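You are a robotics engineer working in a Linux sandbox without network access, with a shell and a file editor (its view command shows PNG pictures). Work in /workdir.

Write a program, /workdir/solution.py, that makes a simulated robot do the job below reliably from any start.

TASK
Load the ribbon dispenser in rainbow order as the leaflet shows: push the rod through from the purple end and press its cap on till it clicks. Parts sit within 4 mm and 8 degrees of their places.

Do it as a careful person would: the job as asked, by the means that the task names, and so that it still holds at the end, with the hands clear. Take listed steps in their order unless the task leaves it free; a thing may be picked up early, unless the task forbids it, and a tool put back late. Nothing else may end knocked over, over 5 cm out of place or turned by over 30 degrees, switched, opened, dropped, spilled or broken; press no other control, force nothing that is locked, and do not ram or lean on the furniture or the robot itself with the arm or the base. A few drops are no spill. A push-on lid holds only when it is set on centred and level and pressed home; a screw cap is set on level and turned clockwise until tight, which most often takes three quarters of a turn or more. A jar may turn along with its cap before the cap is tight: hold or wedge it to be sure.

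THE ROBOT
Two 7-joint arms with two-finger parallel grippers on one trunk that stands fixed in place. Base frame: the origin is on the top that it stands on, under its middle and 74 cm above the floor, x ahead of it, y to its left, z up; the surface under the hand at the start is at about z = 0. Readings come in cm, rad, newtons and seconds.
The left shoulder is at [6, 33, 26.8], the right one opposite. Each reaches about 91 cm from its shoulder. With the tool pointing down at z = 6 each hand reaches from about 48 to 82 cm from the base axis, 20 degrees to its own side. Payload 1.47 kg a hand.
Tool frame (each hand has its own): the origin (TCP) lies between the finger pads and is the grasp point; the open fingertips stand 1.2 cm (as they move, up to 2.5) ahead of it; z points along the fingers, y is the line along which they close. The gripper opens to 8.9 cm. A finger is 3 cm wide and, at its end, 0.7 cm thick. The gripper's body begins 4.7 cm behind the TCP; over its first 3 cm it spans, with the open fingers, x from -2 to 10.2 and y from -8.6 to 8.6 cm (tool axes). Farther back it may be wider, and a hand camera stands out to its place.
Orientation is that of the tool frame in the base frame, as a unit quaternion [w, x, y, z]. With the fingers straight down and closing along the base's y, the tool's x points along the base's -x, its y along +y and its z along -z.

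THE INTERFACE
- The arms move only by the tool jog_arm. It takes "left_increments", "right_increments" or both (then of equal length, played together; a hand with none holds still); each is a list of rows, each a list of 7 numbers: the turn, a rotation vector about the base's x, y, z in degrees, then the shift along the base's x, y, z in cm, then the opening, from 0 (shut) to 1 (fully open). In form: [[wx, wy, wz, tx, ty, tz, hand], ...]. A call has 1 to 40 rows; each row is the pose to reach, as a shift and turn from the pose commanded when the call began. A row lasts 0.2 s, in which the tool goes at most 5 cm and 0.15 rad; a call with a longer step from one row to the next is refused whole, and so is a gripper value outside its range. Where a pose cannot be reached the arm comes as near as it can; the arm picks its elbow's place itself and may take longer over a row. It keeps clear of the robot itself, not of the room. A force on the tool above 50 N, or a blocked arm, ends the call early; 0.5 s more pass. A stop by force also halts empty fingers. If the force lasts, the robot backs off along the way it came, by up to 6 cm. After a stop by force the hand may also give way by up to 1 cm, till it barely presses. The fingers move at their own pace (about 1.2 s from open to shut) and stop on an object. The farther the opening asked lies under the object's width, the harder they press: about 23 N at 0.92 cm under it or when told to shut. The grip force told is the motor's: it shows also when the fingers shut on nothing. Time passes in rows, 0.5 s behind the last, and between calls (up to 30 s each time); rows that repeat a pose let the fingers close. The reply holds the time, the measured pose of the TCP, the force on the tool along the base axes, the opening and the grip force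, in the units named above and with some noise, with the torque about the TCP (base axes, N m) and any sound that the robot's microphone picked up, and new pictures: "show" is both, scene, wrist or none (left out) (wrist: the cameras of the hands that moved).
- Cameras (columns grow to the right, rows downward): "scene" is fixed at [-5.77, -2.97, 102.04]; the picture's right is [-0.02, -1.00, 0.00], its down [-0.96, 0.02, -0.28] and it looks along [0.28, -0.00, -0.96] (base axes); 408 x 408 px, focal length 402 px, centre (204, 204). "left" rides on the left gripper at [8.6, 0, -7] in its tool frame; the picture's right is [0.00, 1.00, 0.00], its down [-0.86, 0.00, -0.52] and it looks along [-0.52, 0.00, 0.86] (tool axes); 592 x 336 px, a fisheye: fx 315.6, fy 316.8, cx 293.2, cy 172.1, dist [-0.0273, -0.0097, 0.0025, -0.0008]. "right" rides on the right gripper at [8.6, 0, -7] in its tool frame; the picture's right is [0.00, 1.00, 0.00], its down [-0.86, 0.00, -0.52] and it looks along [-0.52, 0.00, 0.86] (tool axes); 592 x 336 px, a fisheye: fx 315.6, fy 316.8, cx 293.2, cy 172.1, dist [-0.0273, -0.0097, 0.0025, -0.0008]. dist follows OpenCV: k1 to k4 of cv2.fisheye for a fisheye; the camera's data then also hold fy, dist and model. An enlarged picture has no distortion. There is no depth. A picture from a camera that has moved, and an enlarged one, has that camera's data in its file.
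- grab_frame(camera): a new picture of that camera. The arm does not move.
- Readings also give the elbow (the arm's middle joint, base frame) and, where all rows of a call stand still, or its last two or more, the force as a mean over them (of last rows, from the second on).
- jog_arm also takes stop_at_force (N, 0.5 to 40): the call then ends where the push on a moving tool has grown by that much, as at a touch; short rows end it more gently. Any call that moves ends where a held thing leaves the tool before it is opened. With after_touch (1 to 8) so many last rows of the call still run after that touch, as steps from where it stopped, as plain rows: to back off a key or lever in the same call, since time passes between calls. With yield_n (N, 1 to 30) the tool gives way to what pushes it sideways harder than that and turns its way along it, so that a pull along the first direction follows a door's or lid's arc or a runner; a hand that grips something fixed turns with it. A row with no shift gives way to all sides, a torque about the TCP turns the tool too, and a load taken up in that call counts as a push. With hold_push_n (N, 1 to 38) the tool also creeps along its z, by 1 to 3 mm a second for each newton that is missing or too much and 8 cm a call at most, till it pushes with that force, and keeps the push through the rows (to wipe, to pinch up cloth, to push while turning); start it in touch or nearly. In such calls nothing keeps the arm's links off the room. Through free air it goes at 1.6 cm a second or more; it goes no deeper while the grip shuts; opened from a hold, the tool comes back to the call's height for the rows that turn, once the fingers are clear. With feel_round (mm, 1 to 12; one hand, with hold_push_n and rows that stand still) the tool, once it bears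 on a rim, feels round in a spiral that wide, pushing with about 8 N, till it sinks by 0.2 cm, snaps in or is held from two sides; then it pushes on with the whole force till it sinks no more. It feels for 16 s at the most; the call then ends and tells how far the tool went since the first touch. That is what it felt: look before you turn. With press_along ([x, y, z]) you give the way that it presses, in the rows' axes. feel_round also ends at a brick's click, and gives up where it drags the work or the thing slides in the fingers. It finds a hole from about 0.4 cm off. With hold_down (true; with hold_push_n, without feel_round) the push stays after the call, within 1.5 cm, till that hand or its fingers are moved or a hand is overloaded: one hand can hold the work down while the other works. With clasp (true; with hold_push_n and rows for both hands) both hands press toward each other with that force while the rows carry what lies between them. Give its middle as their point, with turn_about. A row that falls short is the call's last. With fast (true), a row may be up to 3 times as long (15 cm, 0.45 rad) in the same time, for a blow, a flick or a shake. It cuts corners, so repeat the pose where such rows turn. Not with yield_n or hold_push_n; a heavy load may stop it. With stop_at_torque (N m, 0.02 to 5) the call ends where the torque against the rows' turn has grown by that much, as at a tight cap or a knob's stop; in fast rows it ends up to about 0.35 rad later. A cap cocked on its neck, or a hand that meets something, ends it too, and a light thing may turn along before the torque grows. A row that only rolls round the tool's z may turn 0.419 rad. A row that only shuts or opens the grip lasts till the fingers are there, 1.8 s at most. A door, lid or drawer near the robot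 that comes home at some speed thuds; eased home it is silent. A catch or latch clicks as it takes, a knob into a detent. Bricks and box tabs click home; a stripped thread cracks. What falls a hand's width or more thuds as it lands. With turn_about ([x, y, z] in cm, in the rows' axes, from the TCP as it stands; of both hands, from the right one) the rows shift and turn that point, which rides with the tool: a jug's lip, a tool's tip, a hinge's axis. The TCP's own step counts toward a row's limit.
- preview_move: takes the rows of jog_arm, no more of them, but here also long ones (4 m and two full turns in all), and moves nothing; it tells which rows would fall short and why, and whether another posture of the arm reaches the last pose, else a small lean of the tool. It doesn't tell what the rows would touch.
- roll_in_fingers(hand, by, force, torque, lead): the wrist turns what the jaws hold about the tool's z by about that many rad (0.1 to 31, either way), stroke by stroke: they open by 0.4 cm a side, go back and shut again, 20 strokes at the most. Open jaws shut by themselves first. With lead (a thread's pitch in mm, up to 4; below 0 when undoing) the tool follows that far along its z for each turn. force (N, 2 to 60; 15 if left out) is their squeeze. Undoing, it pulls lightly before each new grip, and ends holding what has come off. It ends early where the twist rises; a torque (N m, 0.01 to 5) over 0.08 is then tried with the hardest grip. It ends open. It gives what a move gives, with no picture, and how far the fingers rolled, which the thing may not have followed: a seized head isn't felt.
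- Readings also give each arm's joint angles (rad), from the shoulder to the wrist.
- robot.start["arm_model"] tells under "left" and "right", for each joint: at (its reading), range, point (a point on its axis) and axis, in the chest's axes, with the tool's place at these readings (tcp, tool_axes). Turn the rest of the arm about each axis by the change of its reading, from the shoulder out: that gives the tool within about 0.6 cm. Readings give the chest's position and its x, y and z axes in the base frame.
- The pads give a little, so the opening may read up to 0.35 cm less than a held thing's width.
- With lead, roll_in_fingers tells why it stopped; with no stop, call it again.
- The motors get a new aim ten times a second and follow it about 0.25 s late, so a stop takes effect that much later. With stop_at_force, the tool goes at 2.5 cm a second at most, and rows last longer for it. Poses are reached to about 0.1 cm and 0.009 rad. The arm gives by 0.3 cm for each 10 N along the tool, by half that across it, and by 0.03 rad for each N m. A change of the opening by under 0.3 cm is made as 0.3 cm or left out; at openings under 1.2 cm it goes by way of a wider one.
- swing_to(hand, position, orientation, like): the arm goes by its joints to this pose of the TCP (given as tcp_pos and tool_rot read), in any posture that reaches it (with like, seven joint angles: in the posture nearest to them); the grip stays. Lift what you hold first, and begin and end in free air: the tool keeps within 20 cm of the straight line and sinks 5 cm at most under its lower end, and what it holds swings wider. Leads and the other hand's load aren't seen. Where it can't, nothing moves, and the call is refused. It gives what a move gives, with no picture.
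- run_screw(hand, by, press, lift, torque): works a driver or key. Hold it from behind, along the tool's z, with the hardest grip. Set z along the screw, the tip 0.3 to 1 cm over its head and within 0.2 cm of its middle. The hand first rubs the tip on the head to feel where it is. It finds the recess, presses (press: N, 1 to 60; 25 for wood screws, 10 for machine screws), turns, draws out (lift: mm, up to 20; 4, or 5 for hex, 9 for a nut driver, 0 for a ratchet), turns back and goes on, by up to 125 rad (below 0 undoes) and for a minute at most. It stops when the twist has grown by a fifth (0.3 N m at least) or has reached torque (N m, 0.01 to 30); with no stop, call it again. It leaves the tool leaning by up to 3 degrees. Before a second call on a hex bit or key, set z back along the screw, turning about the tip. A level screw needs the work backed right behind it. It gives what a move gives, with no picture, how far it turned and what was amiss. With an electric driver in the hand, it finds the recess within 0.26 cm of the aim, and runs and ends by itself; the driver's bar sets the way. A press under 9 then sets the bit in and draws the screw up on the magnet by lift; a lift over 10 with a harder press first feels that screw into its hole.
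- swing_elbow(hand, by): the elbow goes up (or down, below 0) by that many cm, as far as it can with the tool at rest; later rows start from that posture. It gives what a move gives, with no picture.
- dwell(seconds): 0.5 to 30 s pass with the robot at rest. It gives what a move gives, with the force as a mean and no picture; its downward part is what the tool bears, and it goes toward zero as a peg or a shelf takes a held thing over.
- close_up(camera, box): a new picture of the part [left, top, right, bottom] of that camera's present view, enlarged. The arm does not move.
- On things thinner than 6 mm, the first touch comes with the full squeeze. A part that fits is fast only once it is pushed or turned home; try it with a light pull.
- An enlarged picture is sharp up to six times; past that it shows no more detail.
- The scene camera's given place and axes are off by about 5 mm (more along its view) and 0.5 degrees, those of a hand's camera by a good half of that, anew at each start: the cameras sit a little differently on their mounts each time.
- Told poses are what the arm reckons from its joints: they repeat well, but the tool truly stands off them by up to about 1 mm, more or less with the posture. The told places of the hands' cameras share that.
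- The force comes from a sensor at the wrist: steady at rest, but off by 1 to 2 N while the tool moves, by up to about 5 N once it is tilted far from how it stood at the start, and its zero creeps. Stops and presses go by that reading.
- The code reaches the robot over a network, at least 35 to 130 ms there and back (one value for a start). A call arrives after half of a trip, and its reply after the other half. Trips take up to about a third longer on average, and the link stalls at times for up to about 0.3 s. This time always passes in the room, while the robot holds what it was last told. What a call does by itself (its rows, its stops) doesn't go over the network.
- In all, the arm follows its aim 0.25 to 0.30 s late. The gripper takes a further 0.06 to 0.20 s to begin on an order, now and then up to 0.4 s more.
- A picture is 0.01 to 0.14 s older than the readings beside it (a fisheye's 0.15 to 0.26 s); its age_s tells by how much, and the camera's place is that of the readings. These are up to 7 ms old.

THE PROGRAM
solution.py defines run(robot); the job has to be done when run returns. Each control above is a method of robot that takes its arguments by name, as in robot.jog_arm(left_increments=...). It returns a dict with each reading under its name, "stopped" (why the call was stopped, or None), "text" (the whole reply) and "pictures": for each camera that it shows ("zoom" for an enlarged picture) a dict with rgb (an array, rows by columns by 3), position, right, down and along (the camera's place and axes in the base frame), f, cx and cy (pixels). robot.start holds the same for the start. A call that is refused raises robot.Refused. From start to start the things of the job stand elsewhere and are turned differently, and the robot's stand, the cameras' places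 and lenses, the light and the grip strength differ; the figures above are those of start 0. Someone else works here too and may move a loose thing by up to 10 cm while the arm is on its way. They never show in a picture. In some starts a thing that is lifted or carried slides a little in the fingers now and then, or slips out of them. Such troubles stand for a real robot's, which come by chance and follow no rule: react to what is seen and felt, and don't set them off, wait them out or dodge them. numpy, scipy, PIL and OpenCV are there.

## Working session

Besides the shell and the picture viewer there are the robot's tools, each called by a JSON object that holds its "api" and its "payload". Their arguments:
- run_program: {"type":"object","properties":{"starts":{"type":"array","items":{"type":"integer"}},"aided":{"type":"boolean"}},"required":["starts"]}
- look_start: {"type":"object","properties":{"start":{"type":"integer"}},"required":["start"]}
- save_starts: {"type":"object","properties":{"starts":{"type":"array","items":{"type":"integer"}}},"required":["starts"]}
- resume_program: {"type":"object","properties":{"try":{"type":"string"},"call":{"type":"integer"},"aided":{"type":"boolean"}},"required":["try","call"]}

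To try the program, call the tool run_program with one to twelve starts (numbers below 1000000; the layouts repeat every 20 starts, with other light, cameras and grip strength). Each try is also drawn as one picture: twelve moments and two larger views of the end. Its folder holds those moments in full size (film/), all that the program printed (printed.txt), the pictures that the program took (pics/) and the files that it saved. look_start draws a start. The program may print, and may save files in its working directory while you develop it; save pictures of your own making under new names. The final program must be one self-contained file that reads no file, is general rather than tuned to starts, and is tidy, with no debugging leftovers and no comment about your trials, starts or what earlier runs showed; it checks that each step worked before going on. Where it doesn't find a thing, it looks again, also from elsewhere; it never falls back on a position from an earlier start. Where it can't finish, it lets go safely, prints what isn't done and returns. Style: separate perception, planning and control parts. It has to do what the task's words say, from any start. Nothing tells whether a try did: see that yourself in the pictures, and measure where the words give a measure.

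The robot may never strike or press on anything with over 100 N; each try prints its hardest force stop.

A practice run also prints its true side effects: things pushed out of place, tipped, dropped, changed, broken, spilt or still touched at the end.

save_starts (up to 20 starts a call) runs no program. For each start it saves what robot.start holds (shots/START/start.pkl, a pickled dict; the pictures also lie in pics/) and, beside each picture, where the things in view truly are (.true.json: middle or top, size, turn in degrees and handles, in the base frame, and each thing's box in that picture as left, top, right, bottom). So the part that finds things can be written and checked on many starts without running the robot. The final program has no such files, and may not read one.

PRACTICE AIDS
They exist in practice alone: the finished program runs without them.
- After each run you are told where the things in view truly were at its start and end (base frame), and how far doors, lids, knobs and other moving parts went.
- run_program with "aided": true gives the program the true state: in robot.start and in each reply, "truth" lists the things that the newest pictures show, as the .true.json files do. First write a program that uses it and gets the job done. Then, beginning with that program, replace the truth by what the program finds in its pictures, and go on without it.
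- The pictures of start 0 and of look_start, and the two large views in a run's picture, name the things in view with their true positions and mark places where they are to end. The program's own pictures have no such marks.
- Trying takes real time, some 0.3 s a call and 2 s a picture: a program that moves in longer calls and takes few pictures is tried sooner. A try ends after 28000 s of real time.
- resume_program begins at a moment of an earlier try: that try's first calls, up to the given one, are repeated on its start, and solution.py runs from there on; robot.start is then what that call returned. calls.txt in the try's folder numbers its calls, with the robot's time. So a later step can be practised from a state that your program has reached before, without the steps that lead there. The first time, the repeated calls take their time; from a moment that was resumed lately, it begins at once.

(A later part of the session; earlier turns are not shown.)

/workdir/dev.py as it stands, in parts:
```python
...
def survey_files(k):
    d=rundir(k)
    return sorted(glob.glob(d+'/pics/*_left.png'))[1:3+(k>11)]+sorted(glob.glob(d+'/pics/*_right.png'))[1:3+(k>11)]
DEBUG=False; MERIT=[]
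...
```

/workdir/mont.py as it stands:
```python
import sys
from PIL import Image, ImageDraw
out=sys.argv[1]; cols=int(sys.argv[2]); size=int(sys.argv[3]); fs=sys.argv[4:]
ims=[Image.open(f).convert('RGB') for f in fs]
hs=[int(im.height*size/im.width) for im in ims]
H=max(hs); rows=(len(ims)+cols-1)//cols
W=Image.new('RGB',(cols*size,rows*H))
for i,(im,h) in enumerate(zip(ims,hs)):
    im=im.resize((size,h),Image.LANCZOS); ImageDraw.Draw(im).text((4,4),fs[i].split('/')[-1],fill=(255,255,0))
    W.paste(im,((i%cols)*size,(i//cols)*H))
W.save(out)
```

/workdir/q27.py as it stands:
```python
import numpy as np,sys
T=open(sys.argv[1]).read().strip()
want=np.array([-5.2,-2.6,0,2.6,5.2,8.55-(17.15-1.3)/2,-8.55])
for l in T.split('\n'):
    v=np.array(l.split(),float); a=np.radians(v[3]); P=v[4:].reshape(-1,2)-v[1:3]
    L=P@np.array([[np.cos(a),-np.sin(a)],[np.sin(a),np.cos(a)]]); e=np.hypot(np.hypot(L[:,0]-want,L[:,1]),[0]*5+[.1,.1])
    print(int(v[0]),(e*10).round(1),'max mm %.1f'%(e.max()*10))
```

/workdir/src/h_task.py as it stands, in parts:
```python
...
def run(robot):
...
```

View /workdir/v/m.png

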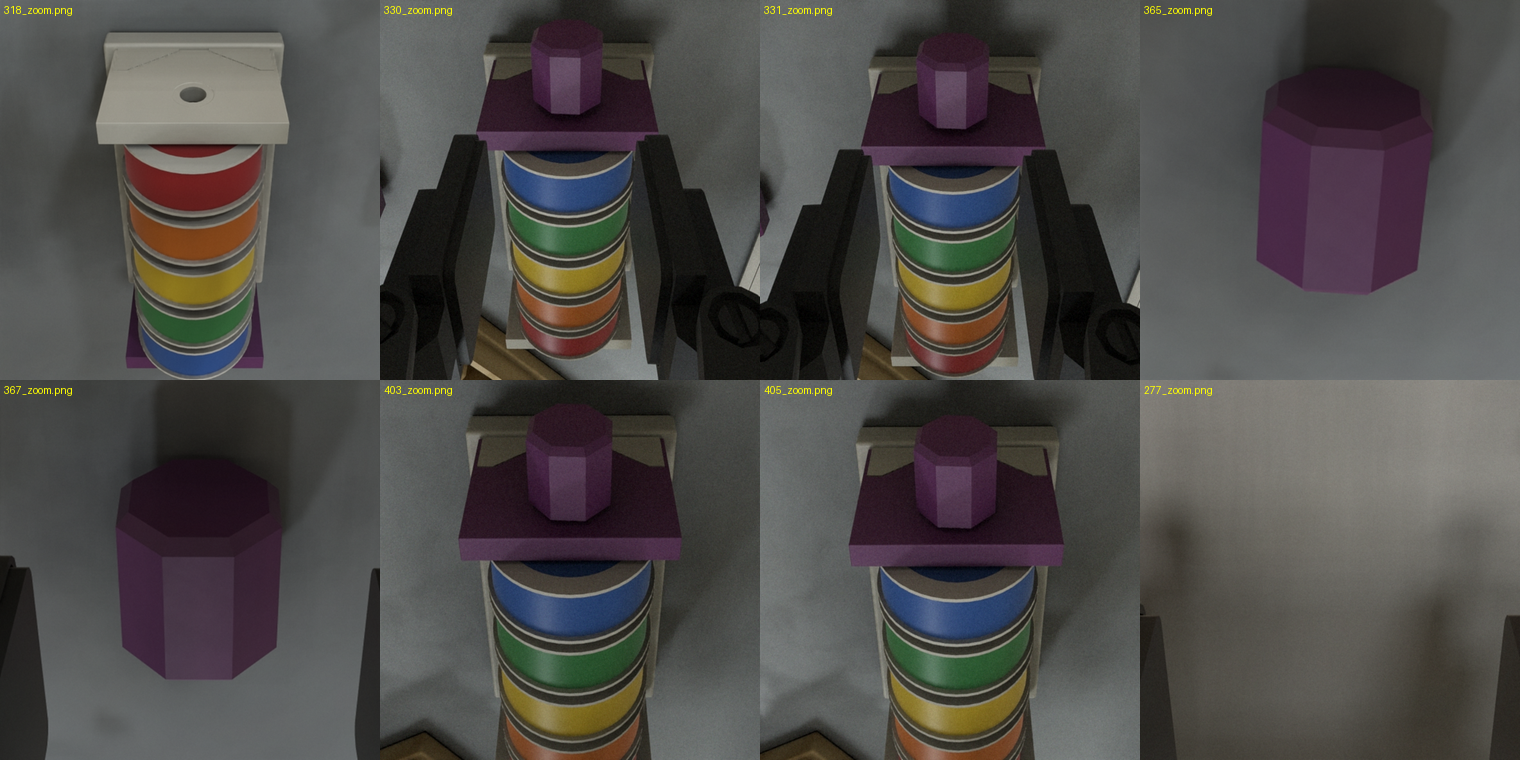

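{"api": "run_program", "payload": {"starts": [330,331,332,333,334,335,336,337,338,339]}}

```text
start 330: the program ran to its end; ended at 538 s after 304 calls; force stops 0; side effects: none; picture: runs/051_start330/film.png
truly, at the start (base frame, cm): dispenser cradle middle [21.7, 10.2, 2.9], turned 178.0 degrees; red ribbon spool middle [34.2, -14.7, 4.2], turned -12.0 degrees; orange ribbon spool middle [37.4, 0.6, 4.2], turned -12.0 degrees; yellow ribbon spool middle [33.1, -19.8, 4.2], turned -12.0 degrees; green ribbon spool middle [36.3, -4.5, 4.2], turned -12.0 degrees; blue ribbon spool middle [35.3, -9.6, 4.2], turned -12.0 degrees; wooden rod middle [22.0, -7.7, 2.0], turned 106.0 degrees; purple end cap middle [20.3, 20.4, 1.2], turned 96.0 degrees; leaflet middle [59.1, 12.0, 13.3], turned -94.0 degrees; spool rest middle [35.2, -9.6, 1.8], turned -102.0 degrees; letter a block middle [43.5, -38.8, 1.4], turned -87.0 degrees; rod rest middle [22.1, -8.0, 1.1], turned -74.0 degrees; thumb nut middle [29.0, -38.5, 0.6], turned 0.0 degrees; letter o block middle [43.9, -44.0, 1.4], turned -94.0 degrees; letter k block middle [43.5, -49.2, 1.4], turned -90.0 degrees
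truly, at the end (base frame, cm): dispenser cradle middle [34.1, 20.0, 2.9], turned -135.0 degrees; red ribbon spool middle [37.8, 23.7, 4.2], turned -48.0 degrees; orange ribbon spool middle [36.0, 21.9, 4.2], turned 135.0 degrees; yellow ribbon spool middle [34.1, 20.0, 4.2], turned 135.0 degrees; green ribbon spool middle [32.3, 18.2, 4.2], turned -83.0 degrees; blue ribbon spool middle [30.5, 16.4, 4.2], turned 143.0 degrees; wooden rod middle [33.6, 19.5, 4.1], turned -114.0 degrees; purple end cap middle [40.2, 26.1, 4.1], turned -45.0 degrees; letter a block middle [43.5, -38.8, 1.4], turned -87.0 degrees; letter o block middle [43.9, -44.0, 1.4], turned -94.0 degrees; letter k block middle [43.5, -49.2, 1.4], turned -90.0 degrees; leaflet middle [60.9, -57.0, 13.3], turned -90.0 degrees; thumb nut middle [29.0, -38.5, 0.6], turned 0.0 degrees; leaflet middle [59.1, 12.0, 13.3], turned -94.0 degrees; stamp mount middle [33.5, -57.0, 2.0], turned -90.0 degrees; metal frame middle [23.7, -57.0, 1.4], turned -90.0 degrees
The dispenser is loaded.

start 331: the program ran to its end; ended at 630 s after 355 calls; force stops 0; side effects: none; picture: runs/051_start331/film.png
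truly, at the start (base frame, cm): dispenser cradle middle [33.5, -8.7, 2.9], turned -72.0 degrees; red ribbon spool middle [44.9, -2.4, 4.2], turned -3.0 degrees; orange ribbon spool middle [45.8, 13.2, 4.2], turned -3.0 degrees; yellow ribbon spool middle [44.7, -7.6, 4.2], turned -3.0 degrees; green ribbon spool middle [45.5, 8.0, 4.2], turned -3.0 degrees; blue ribbon spool middle [45.2, 2.8, 4.2], turned -3.0 degrees; wooden rod middle [17.8, -2.2, 2.0], turned 77.0 degrees; purple end cap middle [31.9, 15.8, 1.2], turned 117.0 degrees; letter a block middle [43.5, -43.8, 1.4], turned -87.0 degrees; thumb nut middle [29.0, -43.5, 0.6], turned 0.0 degrees; spool rest middle [45.2, 2.8, 1.8], turned -93.0 degrees; leaflet middle [62.2, 1.4, 13.3], turned -92.0 degrees; letter o block middle [43.9, -49.0, 1.4], turned -94.0 degrees; rod rest middle [17.7, -2.5, 1.1], turned -103.0 degrees; letter k block middle [43.5, -54.2, 1.4], turned -90.0 degrees
truly, at the end (base frame, cm): dispenser cradle middle [32.0, -18.3, 2.9], turned 89.0 degrees; red ribbon spool middle [31.9, -23.5, 4.2], turned 180.0 degrees; orange ribbon spool middle [32.0, -21.0, 4.2], turned -6.0 degrees; yellow ribbon spool middle [32.0, -18.4, 4.2], turned -4.0 degrees; green ribbon spool middle [32.1, -15.8, 4.2], turned -2.0 degrees; blue ribbon spool middle [32.1, -13.2, 4.2], turned -1.0 degrees; wooden rod middle [32.0, -17.6, 4.1], turned -180.0 degrees; purple end cap middle [31.9, -26.9, 4.1], turned -1.0 degrees; letter a block middle [43.5, -43.8, 1.4], turned -87.0 degrees; letter o block middle [43.9, -49.0, 1.4], turned -94.0 degrees; letter k block middle [43.5, -54.2, 1.4], turned -90.0 degrees; thumb nut middle [29.0, -43.5, 0.6], turned 0.0 degrees; leaflet middle [60.9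, -62.0, 13.3], turned -90.0 degrees; stamp mount middle [33.5, -62.0, 2.0], turned -90.0 degrees; metal frame middle [23.7, -62.0, 1.4], turned -90.0 degrees; spool rest middle [45.1, 2.8, 1.8], turned -93.0 degrees
Trouble: the rod has slid in the fingers.
Trouble: the rod is not in its place.
The dispenser is loaded.

start 332: the program ran to its end; ended at 567 s after 345 calls; force stops 0; side effects: none; picture: runs/051_start332/film.png
truly, at the start (base frame, cm): dispenser cradle middle [34.4, 22.2, 2.9], turned 174.0 degrees; red ribbon spool middle [32.7, -10.8, 4.2], turned 0.0 degrees; orange ribbon spool middle [32.7, 4.8, 4.2], turned 0.0 degrees; yellow ribbon spool middle [32.8, -16.0, 4.2], turned 0.0 degrees; green ribbon spool middle [32.7, -0.4, 4.2], turned 0.0 degrees; blue ribbon spool middle [32.7, -5.6, 4.2], turned 0.0 degrees; wooden rod middle [22.8, -6.3, 2.0], turned 84.0 degrees; leaflet middle [59.3, -9.5, 13.3], turned -80.0 degrees; spool rest middle [32.7, -5.6, 1.8], turned -90.0 degrees; rod rest middle [22.7, -6.7, 1.1], turned -96.0 degrees
truly, at the end (base frame, cm): dispenser cradle middle [38.0, 22.2, 2.9], turned -75.0 degrees; red ribbon spool middle [36.6, 27.2, 4.2], turned 15.0 degrees; orange ribbon spool middle [37.3, 24.8, 4.2], turned -163.0 degrees; yellow ribbon spool middle [38.0, 22.2, 4.2], turned 15.0 degrees; green ribbon spool middle [38.6, 19.7, 4.2], turned -164.0 degrees; blue ribbon spool middle [39.3, 17.3, 4.2], turned -170.0 degrees; wooden rod middle [38.1, 21.5, 4.1], turned 15.0 degrees; purple end cap middle [35.8, 30.5, 4.1], turned 47.0 degrees; letter a block middle [43.5, -48.8, 1.4], turned -87.0 degrees; letter o block middle [43.9, -54.0, 1.4], turned -94.0 degrees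; thumb nut middle [29.0, -48.5, 0.6], turned 0.0 degrees; letter k block middle [43.5, -59.2, 1.4], turned -90.0 degrees; leaflet middle [59.3, -9.5, 13.3], turned -80.0 degrees; leaflet middle [60.9, -67.0, 13.3], turned -90.0 degrees; stamp mount middle [33.5, -67.0, 2.0], turned -90.0 degrees
Trouble: the left hand has no free way.
Trouble: the left hand has no free way.
Trouble: the left hand was stopped in row 6 (left hand): the held thing left the tool; the commanded pose is now the measured one.
The dispenser is loaded.

start 333: the program ran to its end; ended at 869 s after 441 calls; force stops 0; side effects: none; picture: runs/051_start333/film.png
truly, at the start (base frame, cm): dispenser cradle middle [33.8, -18.8, 2.9], turned -22.0 degrees; red ribbon spool middle [34.4, 0.2, 4.2], turned 17.0 degrees; orange ribbon spool middle [29.8, 15.2, 4.2], turned 17.0 degrees; yellow ribbon spool middle [35.9, -4.7, 4.2], turned 17.0 degrees; green ribbon spool middle [31.4, 10.2, 4.2], turned 17.0 degrees; blue ribbon spool middle [32.9, 5.2, 4.2], turned 17.0 degrees; wooden rod middle [18.0, 1.4, 2.0], turned 82.0 degrees; purple end cap middle [18.7, 18.0, 1.2], turned 80.0 degrees; letter a block middle [38.5, -38.8, 1.4], turned -87.0 degrees; leaflet middle [55.9, -57.0, 13.3], turned -90.0 degrees; letter o block middle [38.9, -44.0, 1.4], turned -94.0 degrees; leaflet middle [55.9, -0.7, 13.3], turned -96.0 degrees; spool rest middle [32.9, 5.2, 1.8], turned -73.0 degrees; letter k block middle [38.5, -49.2, 1.4], turned -90.0 degrees; thumb nut middle [24.0, -38.5, 0.6], turned 0.0 degrees; rod rest middle [17.9, 1.1, 1.1], turned -98.0 degrees
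truly, at the end (base frame, cm): dispenser cradle middle [31.9, -21.3, 2.9], turned 134.0 degrees; red ribbon spool middle [35.5, -25.1, 4.2], turned -136.0 degrees; orange ribbon spool middle [33.8, -23.2, 4.2], turned -136.0 degrees; yellow ribbon spool middle [31.9, -21.3, 4.2], turned 45.0 degrees; green ribbon spool middle [30.1, -19.5, 4.2], turned 58.0 degrees; blue ribbon spool middle [28.3, -17.7, 4.2], turned -136.0 degrees; wooden rod middle [31.4, -20.8, 4.1], turned -136.0 degrees; purple end cap middle [37.9, -27.5, 4.1], turned -135.0 degrees; letter a block middle [38.5, -38.8, 1.4], turned -87.0 degrees; letter o block middle [38.9, -44.0, 1.4], turned -94.0 degrees; leaflet middle [55.9, -57.0, 13.3], turned -90.0 degrees; letter k block middle [38.5, -49.2, 1.4], turned -90.0 degrees; thumb nut middle [24.0, -38.5, 0.6], turned 0.0 degrees; stamp mount middle [28.5, -57.0, 2.0], turned -90.0 degrees; leaflet middle [55.9, -0.7, 13.3], turned -96.0 degrees; spool rest middle [32.8, 5.2, 1.8], turned -73.0 degrees
Trouble: the cradle is not as expected.
Trouble: the right hand was stopped (right hand): the held thing left the tool; the commanded pose is now the measured one.
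Trouble: the right hand was stopped (right hand): the held thing left the tool; the commanded pose is now the measured one.
Trouble: the cradle did not come down as it should.
Trouble: the rod is not in its place.
The dispenser is loaded.

start 334: the program ran to its end; ended at 477 s after 283 calls; force stops 0; side effects: none; picture: runs/051_start334/film.png
truly, at the start (base frame, cm): dispenser cradle middle [27.3, -5.6, 2.9], turned -96.0 degrees; red ribbon spool middle [40.4, -5.4, 4.2], turned 0.0 degrees; orange ribbon spool middle [40.3, 10.2, 4.2], turned 0.0 degrees; yellow ribbon spool middle [40.4, -10.6, 4.2], turned 0.0 degrees; green ribbon spool middle [40.3, 5.0, 4.2], turned 0.0 degrees; blue ribbon spool middle [40.3, -0.2, 4.2], turned 0.0 degrees; wooden rod middle [15.1, -5.6, 2.0], turned 108.0 degrees; purple end cap middle [25.1, 8.3, 1.2], turned 111.0 degrees; leaflet middle [57.6, -4.2, 13.3], turned -90.0 degrees; spool rest middle [40.3, -0.2, 1.8], turned -90.0 degrees; letter a block middle [38.5, -43.8, 1.4], turned -87.0 degrees; letter o block middle [38.9, -49.0, 1.4], turned -94.0 degrees; thumb nut middle [24.0, -43.5, 0.6], turned 0.0 degrees; rod rest middle [15.2, -5.9, 1.1], turned -72.0 degrees; letter k block middle [38.5, -54.2, 1.4], turned -90.0 degrees
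truly, at the end (base frame, cm): dispenser cradle middle [30.0, -24.2, 2.9], turned 90.0 degrees; red ribbon spool middle [29.9, -29.4, 4.2], turned 0.0 degrees; orange ribbon spool middle [30.0, -26.8, 4.2], turned 0.0 degrees; yellow ribbon spool middle [30.0, -24.3, 4.2], turned 0.0 degrees; green ribbon spool middle [30.0, -21.6, 4.2], turned -5.0 degrees; blue ribbon spool middle [30.0, -19.1, 4.2], turned 0.0 degrees; wooden rod middle [30.0, -23.5, 4.1], turned -35.0 degrees; purple end cap middle [29.9, -32.8, 4.1], turned -178.0 degrees; letter a block middle [38.5, -43.8, 1.4], turned -87.0 degrees; letter o block middle [38.9, -49.0, 1.4], turned -94.0 degrees; letter k block middle [38.5, -54.2, 1.4], turned -90.0 degrees; leaflet middle [55.9, -62.0, 13.3], turned -90.0 degrees; thumb nut middle [24.0, -43.5, 0.6], turned 0.0 degrees; stamp mount middle [28.5, -62.0, 2.0], turned -90.0 degrees; leaflet middle [57.6, -4.2, 13.3], turned -90.0 degrees
The dispenser is loaded.

start 335: the program ran to its end; ended at 508 s after 284 calls; force stops 0; side effects: none; picture: runs/051_start335/film.png
truly, at the start (base frame, cm): dispenser cradle middle [34.8, -18.9, 2.9], turned 91.0 degrees; red ribbon spool middle [37.8, 1.0, 4.2], turned 5.0 degrees; orange ribbon spool middle [36.4, 16.5, 4.2], turned 5.0 degrees; yellow ribbon spool middle [38.2, -4.2, 4.2], turned 5.0 degrees; green ribbon spool middle [36.9, 11.3, 4.2], turned 5.0 degrees; blue ribbon spool middle [37.3, 6.2, 4.2], turned 5.0 degrees; wooden rod middle [23.2, 6.7, 2.0], turned 128.0 degrees; purple end cap middle [32.5, 25.1, 1.2], turned 60.0 degrees; leaflet middle [55.2, 2.0, 13.3], turned -88.0 degrees; spool rest middle [37.3, 6.2, 1.8], turned -85.0 degrees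; rod rest middle [23.4, 6.5, 1.1], turned -52.0 degrees; letter a block middle [38.5, -38.8, 1.4], turned -87.0 degrees; thumb nut middle [24.0, -38.5, 0.6], turned 0.0 degrees; letter o block middle [38.9, -44.0, 1.4], turned -94.0 degrees
truly, at the end (base frame, cm): dispenser cradle middle [32.4, -21.2, 2.9], turned 135.0 degrees; red ribbon spool middle [36.0, -24.9, 4.2], turned -135.0 degrees; orange ribbon spool middle [34.3, -23.1, 4.2], turned 45.0 degrees; yellow ribbon spool middle [32.4, -21.2, 4.2], turned -135.0 degrees; green ribbon spool middle [30.6, -19.4, 4.2], turned 45.0 degrees; blue ribbon spool middle [28.8, -17.6, 4.2], turned 36.0 degrees; wooden rod middle [31.9, -20.7, 4.1], turned -135.0 degrees; purple end cap middle [38.4, -27.3, 4.1], turned -135.0 degrees; letter a block middle [38.5, -38.8, 1.4], turned -87.0 degrees; letter o block middle [38.9, -44.0, 1.4], turned -94.0 degrees; leaflet middle [55.9, -57.0, 13.3], turned -90.0 degrees; letter k block middle [38.5, -49.2, 1.4], turned -90.0 degrees; thumb nut middle [24.0, -38.5, 0.6], turned 0.0 degrees; stamp mount middle [28.5, -57.0, 2.0], turned -90.0 degrees; leaflet middle [55.2, 2.0, 13.3], turned -88.0 degrees; spool rest middle [37.2, 6.1, 1.8], turned -85.0 degrees
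The dispenser is loaded.

start 336: the program ran to its end; ended at 644 s after 360 calls; force stops 0; side effects: none; picture: runs/051_start336/film.png
truly, at the start (base frame, cm): dispenser cradle middle [12.9, -9.5, 2.9], turned -69.0 degrees; red ribbon spool middle [42.6, 1.7, 4.2], turned 17.0 degrees; orange ribbon spool middle [37.9, 16.6, 4.2], turned 17.0 degrees; yellow ribbon spool middle [44.1, -3.3, 4.2], turned 17.0 degrees; green ribbon spool middle [39.5, 11.6, 4.2], turned 17.0 degrees; blue ribbon spool middle [41.0, 6.6, 4.2], turned 17.0 degrees; wooden rod middle [30.6, -20.2, 2.0], turned 94.0 degrees; purple end cap middle [27.6, -4.9, 1.2], turned 121.0 degrees; spool rest middle [41.0, 6.6, 1.8], turned -73.0 degrees; rod rest middle [30.6, -20.6, 1.1], turned -86.0 degrees; leaflet middle [60.9, -11.5, 13.3], turned -89.0 degrees; thumb nut middle [29.0, -48.5, 0.6], turned 0.0 degrees
truly, at the end (base frame, cm): dispenser cradle middle [42.1, -26.5, 2.9], turned 105.0 degrees; red ribbon spool middle [43.4, -31.5, 4.2], turned -167.0 degrees; orange ribbon spool middle [42.8, -29.1, 4.2], turned 11.0 degrees; yellow ribbon spool middle [42.1, -26.6, 4.2], turned 15.0 degrees; green ribbon spool middle [41.5, -24.0, 4.2], turned 8.0 degrees; blue ribbon spool middle [40.8, -21.6, 4.2], turned 11.0 degrees; wooden rod middle [41.9, -25.8, 4.1], turned 15.0 degrees; purple end cap middle [44.3, -34.8, 4.1], turned 14.0 degrees; letter a block middle [43.5, -48.8, 1.4], turned -87.0 degrees; letter o block middle [43.9, -54.0, 1.4], turned -94.0 degrees; thumb nut middle [29.0, -48.5, 0.6], turned 0.0 degrees; letter k block middle [43.5, -59.2, 1.4], turned -90.0 degrees; rod rest middle [30.6, -20.6, 1.1], turned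 -86.0 degrees; leaflet middle [60.9, -11.5, 13.3], turned -89.0 degrees; leaflet middle [60.9, -67.0, 13.3], turned -90.0 degrees; spool rest middle [41.1, 6.7, 1.8], turned -72.0 degrees
Trouble: the left hand falls short of its goal.
The dispenser is loaded.

start 337: the program ran to its end; ended at 454 s after 280 calls; force stops 0; side effects: none; picture: runs/051_start337/film.png
truly, at the start (base frame, cm): dispenser cradle middle [27.6, 11.2, 2.9], turned -175.0 degrees; red ribbon spool middle [44.0, 2.0, 4.2], turned 8.0 degrees; orange ribbon spool middle [41.8, 17.4, 4.2], turned 8.0 degrees; yellow ribbon spool middle [44.8, -3.2, 4.2], turned 8.0 degrees; green ribbon spool middle [42.5, 12.3, 4.2], turned 8.0 degrees; blue ribbon spool middle [43.3, 7.1, 4.2], turned 8.0 degrees; wooden rod middle [19.2, -6.4, 2.0], turned 70.0 degrees; purple end cap middle [15.0, 14.0, 1.2], turned 127.0 degrees; leaflet middle [61.6, 2.7, 13.3], turned -86.0 degrees; spool rest middle [43.3, 7.1, 1.8], turned -82.0 degrees; rod rest middle [19.1, -6.8, 1.1], turned -110.0 degrees; letter a block middle [43.5, -38.8, 1.4], turned -87.0 degrees; thumb nut middle [29.0, -38.5, 0.6], turned 0.0 degrees
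truly, at the end (base frame, cm): dispenser cradle middle [32.1, -6.3, 2.9], turned 90.0 degrees; red ribbon spool middle [32.1, -11.6, 4.2], turned 0.0 degrees; orange ribbon spool middle [32.1, -9.0, 4.2], turned 0.0 degrees; yellow ribbon spool middle [32.1, -6.4, 4.2], turned -1.0 degrees; green ribbon spool middle [32.1, -3.8, 4.2], turned 0.0 degrees; blue ribbon spool middle [32.1, -1.2, 4.2], turned 1.0 degrees; wooden rod middle [32.1, -5.6, 4.1], turned -180.0 degrees; purple end cap middle [32.1, -14.9, 4.1], turned 0.0 degrees; letter a block middle [43.5, -38.8, 1.4], turned -87.0 degrees; letter o block middle [43.9, -44.0, 1.4], turned -94.0 degrees; letter k block middle [43.5, -49.2, 1.4], turned -90.0 degrees; leaflet middle [60.9, -57.0, 13.3], turned -90.0 degrees; thumb nut middle [29.0, -38.5, 0.6], turned 0.0 degrees; stamp mount middle [33.5, -57.0, 2.0], turned -90.0 degrees; spool rest middle [43.3, 7.1, 1.8], turned -82.0 degrees; metal frame middle [23.7, -57.0, 1.4], turned -90.0 degrees
The dispenser is loaded.

start 338: the program ran to its end; ended at 551 s after 318 calls; force stops 0; side effects: none; picture: runs/051_start338/film.png
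truly, at the start (base frame, cm): dispenser cradle middle [41.5, 15.1, 2.9], turned -172.0 degrees; red ribbon spool middle [34.8, -16.1, 4.2], turned -29.0 degrees; orange ribbon spool middle [42.4, -2.4, 4.2], turned -29.0 degrees; yellow ribbon spool middle [32.3, -20.6, 4.2], turned -29.0 degrees; green ribbon spool middle [39.8, -7.0, 4.2], turned -29.0 degrees; blue ribbon spool middle [37.3, -11.5, 4.2], turned -29.0 degrees; wooden rod middle [20.3, -17.0, 2.0], turned 58.0 degrees; purple end cap middle [21.0, 0.4, 1.2], turned 109.0 degrees; spool rest middle [37.3, -11.5, 1.8], turned -119.0 degrees; leaflet middle [63.3, -2.9, 13.3], turned -90.0 degrees; rod rest middle [20.1, -17.3, 1.1], turned -122.0 degrees; letter a block middle [43.5, -48.8, 1.4], turned -87.0 degrees
truly, at the end (base frame, cm): dispenser cradle middle [30.1, 22.2, 2.9], turned -90.0 degrees; red ribbon spool middle [30.0, 27.4, 4.2], turned -180.0 degrees; orange ribbon spool middle [30.0, 24.8, 4.2], turned 0.0 degrees; yellow ribbon spool middle [30.1, 22.3, 4.2], turned 0.0 degrees; green ribbon spool middle [30.1, 19.6, 4.2], turned 0.0 degrees; blue ribbon spool middle [30.1, 17.1, 4.2], turned -177.0 degrees; wooden rod middle [30.1, 21.5, 4.1], turned 0.0 degrees; purple end cap middle [30.0, 30.8, 4.1], turned 179.0 degrees; letter a block middle [43.5, -48.8, 1.4], turned -87.0 degrees; letter o block middle [43.9, -54.0, 1.4], turned -94.0 degrees; thumb nut middle [29.0, -48.5, 0.6], turned 0.0 degrees; letter k block middle [43.5, -59.2, 1.4], turned -90.0 degrees; leaflet middle [60.9, -67.0, 13.3], turned -90.0 degrees; spool rest middle [37.2, -11.5, 1.8], turned -119.0 degrees; stamp mount middle [33.5, -67.0, 2.0], turned -90.0 degrees; rod rest middle [20.1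, -17.3, 1.1], turned -122.0 degrees
The dispenser is loaded.

start 339: the program ran to its end; ended at 551 s after 318 calls; force stops 0; side effects: none; picture: runs/051_start339/film.png
truly, at the start (base frame, cm): dispenser cradle middle [13.0, 8.7, 2.9], turned 3.0 degrees; red ribbon spool middle [43.1, -11.9, 4.2], turned 15.0 degrees; orange ribbon spool middle [39.2, 3.2, 4.2], turned 15.0 degrees; yellow ribbon spool middle [44.4, -16.9, 4.2], turned 15.0 degrees; green ribbon spool middle [40.5, -1.8, 4.2], turned 15.0 degrees; blue ribbon spool middle [41.8, -6.9, 4.2], turned 15.0 degrees; wooden rod middle [27.5, -3.0, 2.0], turned 83.0 degrees; purple end cap middle [22.8, 20.0, 1.2], turned 113.0 degrees; leaflet middle [61.3, 10.3, 13.3], turned -89.0 degrees; spool rest middle [41.8, -6.9, 1.8], turned -75.0 degrees; rod rest middle [27.5, -3.4, 1.1], turned -97.0 degrees; letter a block middle [43.5, -38.8, 1.4], turned -87.0 degrees; thumb nut middle [29.0, -38.5, 0.6], turned 0.0 degrees; letter o block middle [43.9, -44.0, 1.4], turned -94.0 degrees; letter k block middle [43.5, -49.2, 1.4], turned -90.0 degrees
truly, at the end (base frame, cm): dispenser cradle middle [28.0, -26.4, 2.9], turned 90.0 degrees; red ribbon spool middle [28.0, -31.5, 4.2], turned 0.0 degrees; orange ribbon spool middle [28.0, -29.0, 4.2], turned 0.0 degrees; yellow ribbon spool middle [28.0, -26.3, 4.2], turned 0.0 degrees; green ribbon spool middle [28.0, -23.7, 4.2], turned 179.0 degrees; blue ribbon spool middle [28.0, -21.2, 4.2], turned 4.0 degrees; wooden rod middle [28.0, -25.6, 4.1], turned -179.0 degrees; purple end cap middle [28.1, -34.9, 4.1], turned -179.0 degrees; letter a block middle [43.5, -38.8, 1.4], turned -87.0 degrees; letter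 o block middle [43.9, -44.0, 1.4], turned -94.0 degrees; letter k block middle [43.5, -49.2, 1.4], turned -90.0 degrees; leaflet middle [60.9, -57.0, 13.3], turned -90.0 degrees; thumb nut middle [29.0, -38.5, 0.6], turned 0.0 degrees; leaflet middle [61.3, 10.3, 13.3], turned -89.0 degrees; stamp mount middle [33.5, -57.0, 2.0], turned -90.0 degrees; metal frame middle [23.7, -57.0, 1.4], turned -90.0 degrees
Trouble: the cradle is not as expected.
The dispenser is loaded.
```

```bash
cd /workdir && cat > v/r051.txt <<'E'
330 34.1 20.0 -135 37.8 23.7 36.0 21.9 34.1 20.0 32.3 18.2 30.5 16.4 33.6 19.5 40.2 26.1
331 32.0 -18.3 89 31.9 -23.5 32.0 -21.0 32.0 -18.4 32.1 -15.8 32.1 -13.2 32.0 -17.6 31.9 -26.9
332 38.0 22.2 -75 36.6 27.2 37.3 24.8 38.0 22.2 38.6 19.7 39.3 17.3 38.1 21.5 35.8 30.5
333 31.9 -21.3 134 35.5 -25.1 33.8 -23.2 31.9 -21.3 30.1 -19.5 28.3 -17.7 31.4 -20.8 37.9 -27.5
334 30.0 -24.2 90 29.9 -29.4 30.0 -26.8 30.0 -24.3 30.0 -21.6 30.0 -19.1 30.0 -23.5 29.9 -32.8
335 32.4 -21.2 135 36.0 -24.9 34.3 -23.1 32.4 -21.2 30.6 -19.4 28.8 -17.6 31.9 -20.7 38.4 -27.3
336 42.1 -26.5 105 43.4 -31.5 42.8 -29.1 42.1 -26.6 41.5 -24.0 40.8 -21.6 41.9 -25.8 44.3 -34.8
337 32.1 -6.3 90 32.1 -11.6 32.1 -9.0 32.1 -6.4 32.1 -3.8 32.1 -1.2 32.1 -5.6 32.1 -14.9
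338 30.1 22.2 -90 30.0 27.4 30.0 24.8 30.1 22.3 30.1 19.6 30.1 17.1 30.1 21.5 30.0 30.8
339 28.0 -26.4 90 28.0 -31.5 28.0 -29.0 28.0 -26.3 28.0 -23.7 28.0 -21.2 28.0 -25.6 28.1 -34.9
E
python3 q27.py v/r051.txt; python3 - <<'E'
import glob,subprocess
fs=[]
for d in sorted(glob.glob('runs/05[01]_start*')):
    z=sorted(glob.glob(d+'/pics/*_zoom.png'),key=lambda s:int(s.split('/')[-1].split('_')[0]))
    fs.append(z[-4])
subprocess.run(['python3','mont.py','v/m.png','5','300']+fs)
E
```

```text
330 [0.3 0.9 0.  0.5 1.1 1.3 1.3] max mm 1.3
331 [0.1 1.1 1.  1.1 1.  1.3 1.2] max mm 1.3
332 [0.6 0.9 0.  0.7 1.3 1.5 1.1] max mm 1.5
333 [0.6 1.  0.  0.7 1.4 1.3 1.3] max mm 1.4
334 [1.  0.  1.  0.  1.  1.2 1.5] max mm 1.5
335 [0.8 0.9 0.  0.5 1.1 1.3 1.2] max mm 1.3
336 [0.5 0.9 1.  0.7 1.3 1.4 1.1] max mm 1.4
337 [1.  1.  1.  1.  1.  1.2 1.1] max mm 1.2
338 [1.  1.  1.  0.  1.  1.2 1.5] max mm 1.5
339 [1.  0.  1.  1.  0.  2.  1.5] max mm 2.0
```

View /workdir/v/m.png

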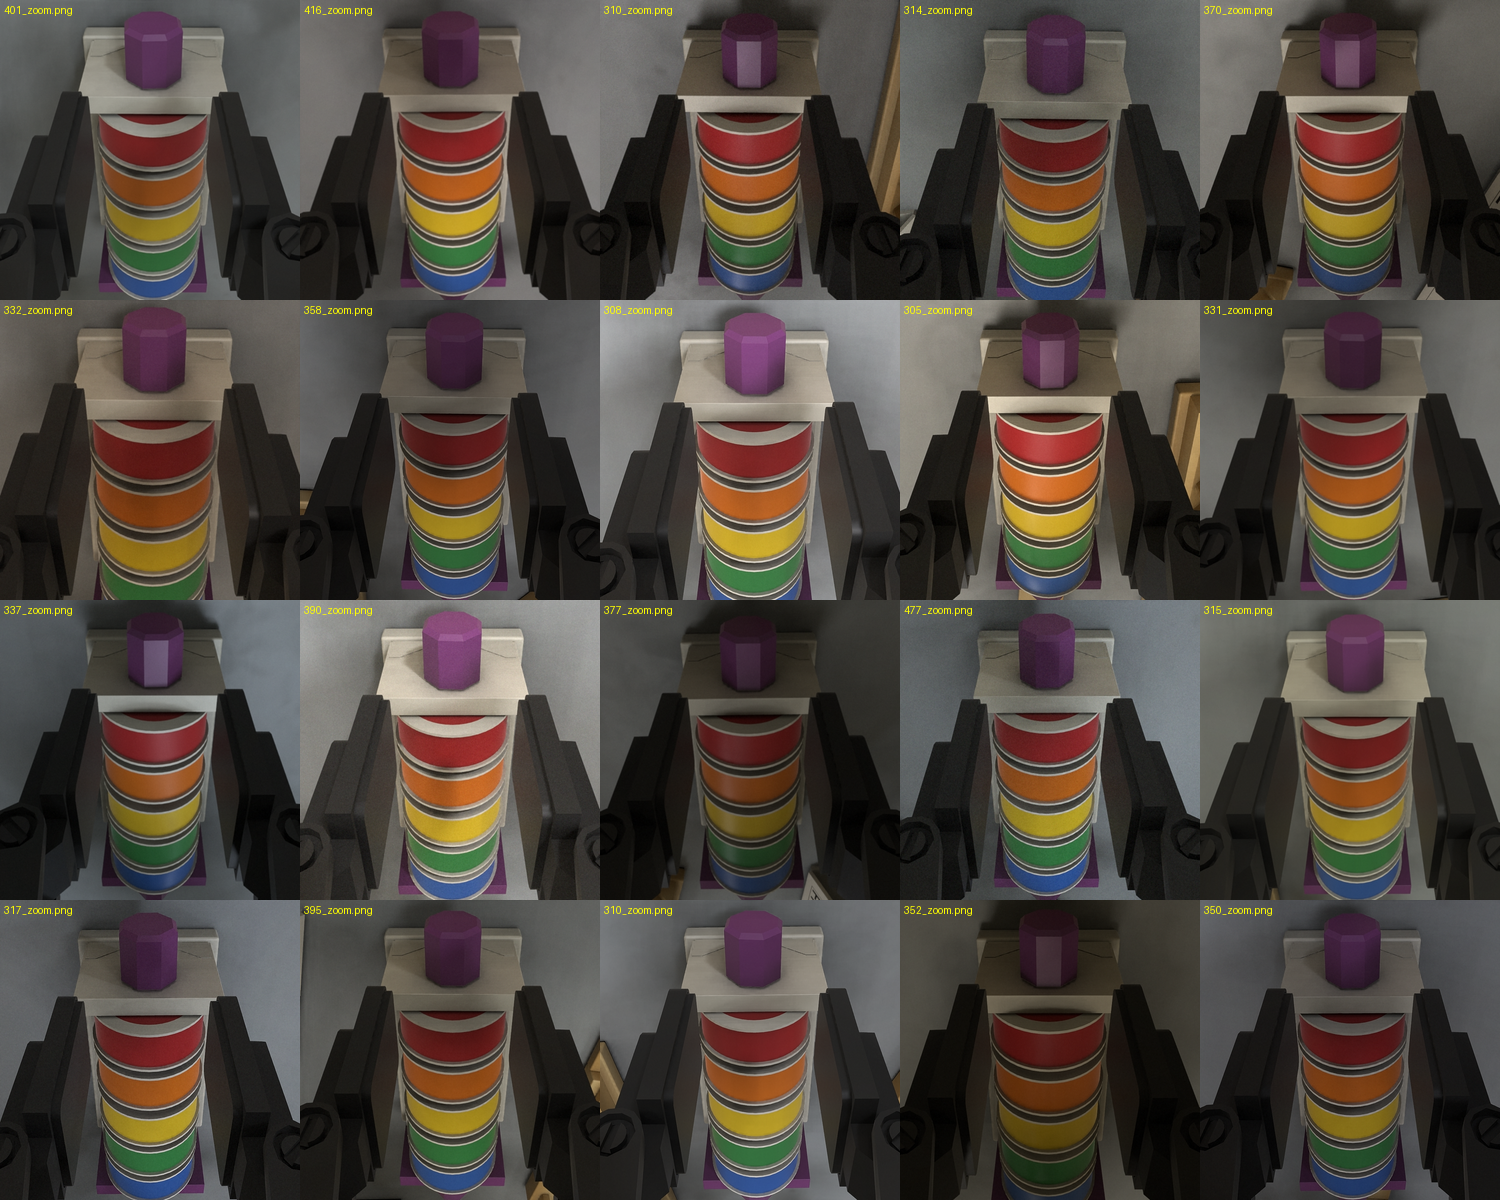

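```bash
cd /workdir && for k in 332 333 331 339; do echo "== $k"; ls runs/051_start$k/pics/*.png | sed 's/.*\///' | sort -n | sed 's/_zoom.png/z/;s/_left.png/L/;s/_right.png/R/;s/_scene.png/S/' | tr '\n' ' '; echo; done
```

```text
== 332
000L 000R 000S 015L 016z 017L 021L 024L 032R 033z 034R 037R 041R 049z 052z 066L 069L 073L 080R 083R 087R 094z 096z 103z 107z 113z 119z 122z 128z 132z 134z 135z 143z 144z 149z 151z 157z 161z 163z 164z 172z 173z 179z 182z 188z 192z 194z 195z 202z 203z 210z 212z 219z 222z 224z 225z 233z 234z 238z 240z 247z 250z 252z 253z 260z 261z 266z 268z 274z 277z 282z 287z 288z 291z 292z 298z 308z 309z 316z 318z 324z 327z 333z 339z 341z 347z 354z 359z 362z 377z 378z 379z 380z 
== 333
000L 000R 000S 013L 014z 015L 019L 022L 030R 031z 032R 035R 039R 047z 055L 058L 062L 069R 073R 076R 084z 086z 093z 102L 105L 108L 115R 118R 122R 129z 131z 138z 146L 149L 152L 159R 162R 165R 173z 175z 182z 185z 193L 197L 200L 206R 209R 213R 220z 222z 228z 231z 234z 235z 242z 243z 248z 250z 256z 259z 261z 262z 270z 271z 275z 277z 284z 287z 289z 290z 297z 298z 303z 305z 311z 314z 317z 318z 325z 326z 332z 335z 341z 344z 346z 347z 354z 355z 362z 364z 370z 374z 378z 383z 384z 387z 388z 394z 405z 406z 415L 418L 421L 427R 430R 433R 441z 443z 449z 455z 460z 464z 477z 478z 479z 480z 
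== 331
000L 000R 000S 011L 012z 013L 016L 020L 027R 028z 029R 033R 036R 044z 047z 055z 059z 066z 071z 073z 080z 084z 086z 087z 096z 097z 104z 106z 113z 117z 119z 120z 128z 129z 134z 136z 142z 146z 148z 149z 157z 158z 163z 165z 171z 175z 177z 178z 186z 187z 194z 196z 202z 205z 208z 209z 216z 217z 224z 226z 233z 236z 241z 248L 251L 254L 261R 264R 267R 274z 276z 282z 286z 291z 296z 297z 300z 301z 306z 318z 319z 328L 331L 334L 341R 344R 347R 354z 356z 362z 368z 374z 377z 390z 391z 392z 394z 
== 339
000L 000R 000S 011L 012z 013L 016L 020L 027R 028z 029R 033R 037R 045z 048z 057L 060L 064L 071R 075R 078R 087z 090z 097z 100z 106z 111z 113z 120z 123z 125z 126z 134z 135z 140z 142z 148z 152z 154z 155z 163z 164z 171z 173z 179z 183z 185z 186z 194z 195z 202z 204z 211z 214z 216z 217z 225z 226z 230z 233z 239z 242z 244z 245z 253z 254z 261z 263z 269z 272z 277z 282z 283z 286z 287z 292z 303z 304z 312z 314z 320z 328z 333z 336z 350z 351z 352z 353z 
```

```bash
cd /workdir && a=runs/051_start332/pics; b=runs/051_start333/pics; c=runs/051_start339/pics; python3 mont.py v/m.png 5 300 $a/049_zoom.png $a/052_zoom.png $a/069_left.png $b/047_zoom.png $b/093_zoom.png $b/122_right.png $b/138_zoom.png $b/165_right.png $b/182_zoom.png $b/185_zoom.png $b/213_right.png $b/405_zoom.png $b/406_zoom.png $c/045_zoom.png $c/048_zoom.png; sed -n 30,62p runs/051_start332/calls.txt | tr '\n' ';'
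```

```text
30 42.3 s jog_arm;31 42.3 s grab_frame;32 44.9 s swing_to;33 46.6 s jog_arm;34 46.7 s grab_frame;35 49.1 s swing_to;36 50.0 s jog_arm;37 81.6 s jog_arm;38 84.5 s swing_to;39 85.5 s jog_arm;40 85.6 s close_up;41 87.0 s jog_arm;42 87.0 s close_up;43 88.2 s jog_arm;44 91.3 s jog_arm;45 93.1 s jog_arm;46 94.5 s jog_arm;47 96.0 s jog_arm;48 99.0 s swing_to;49 100.0 s jog_arm;50 101.8 s jog_arm;51 103.8 s swing_to;52 104.9 s jog_arm;53 104.9 s grab_frame;54 106.9 s swing_to;55 107.9 s jog_arm;56 107.9 s grab_frame;57 110.2 s swing_to;58 111.2 s jog_arm;59 111.2 s grab_frame;60 114.5 s swing_to;61 116.5 s jog_arm;62 117.6 s jog_arm;
```

View /workdir/v/m.png

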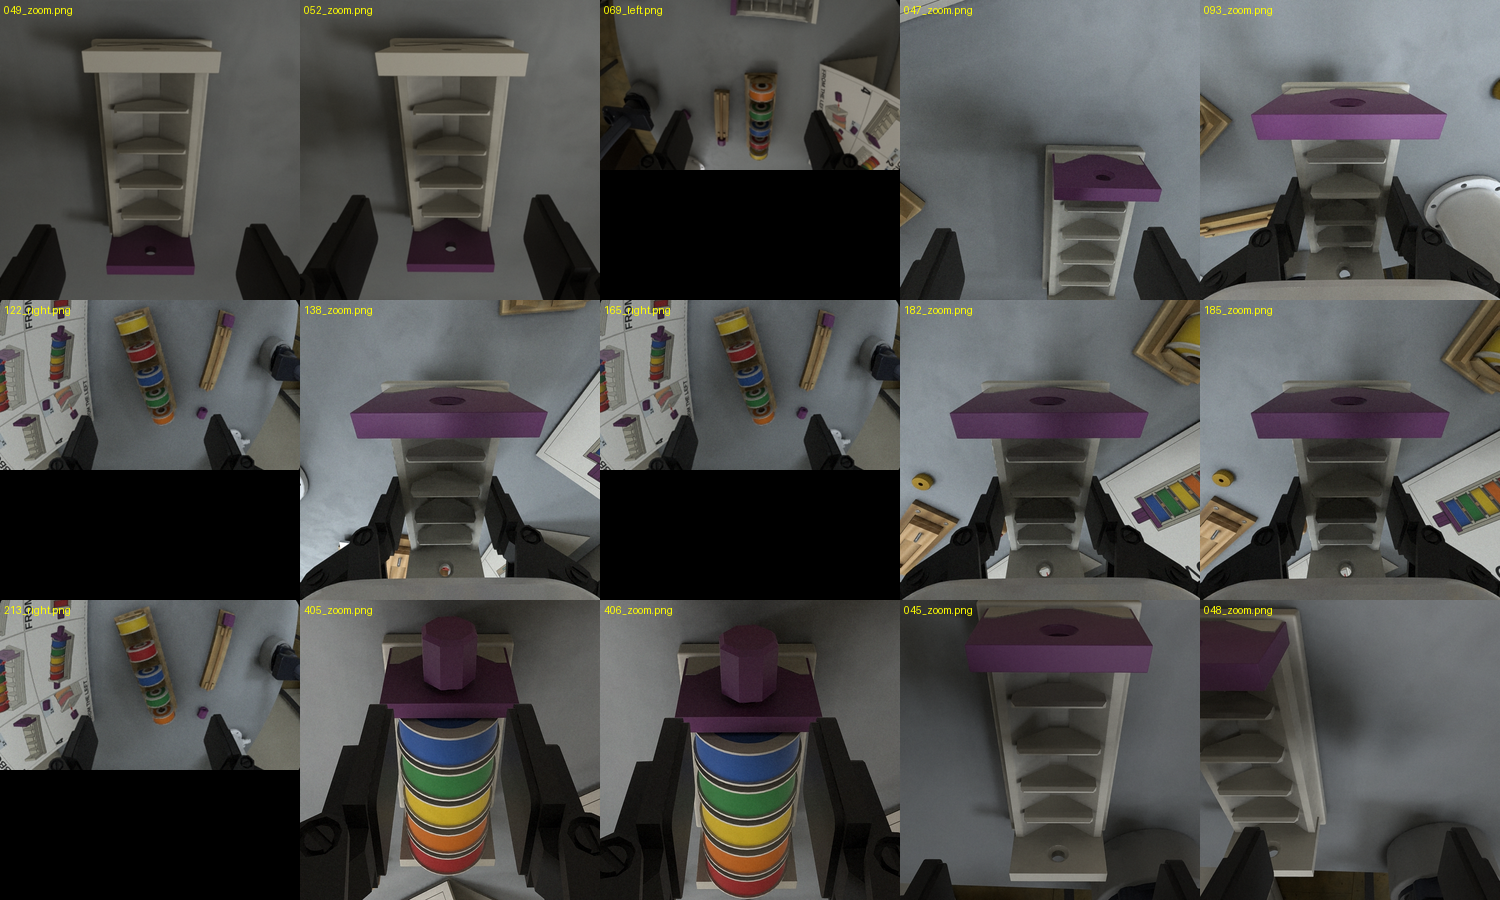

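```bash
cd /workdir && md5sum solution.py runs/050_start320/solution.py runs/051_start339/solution.py && grep -cE "\bopen\(|pickle|truth|imwrite" solution.py; cat runs/05[01]_start*/printed.txt | sort | uniq -c | sort -rn | cut -c1-130
```

```text
d2797b4eb693046ac62e97297459c540  solution.py
d2797b4eb693046ac62e97297459c540  runs/050_start320/solution.py
d2797b4eb693046ac62e97297459c540  runs/051_start339/solution.py
0
     20 The dispenser is loaded.
      3 Trouble: the rod is not in its place.
      2 Trouble: the right hand was stopped (right hand): the held thing left the tool; the commanded pose is now the measured one
      2 Trouble: the left hand has no free way.
      2 Trouble: the cradle is not as expected.
      1 Trouble: the rod has slid in the fingers.
      1 Trouble: the left hand was stopped in row 6 (left hand): the held thing left the tool; the commanded pose is now the measu
      1 Trouble: the left hand falls short of its goal.
      1 Trouble: the green has slid in the fingers.
      1 Trouble: the cradle did not come down as it should.
      1 Trouble: the cap is not as expected.
      1 Trouble: the blue has slid in the fingers.
```

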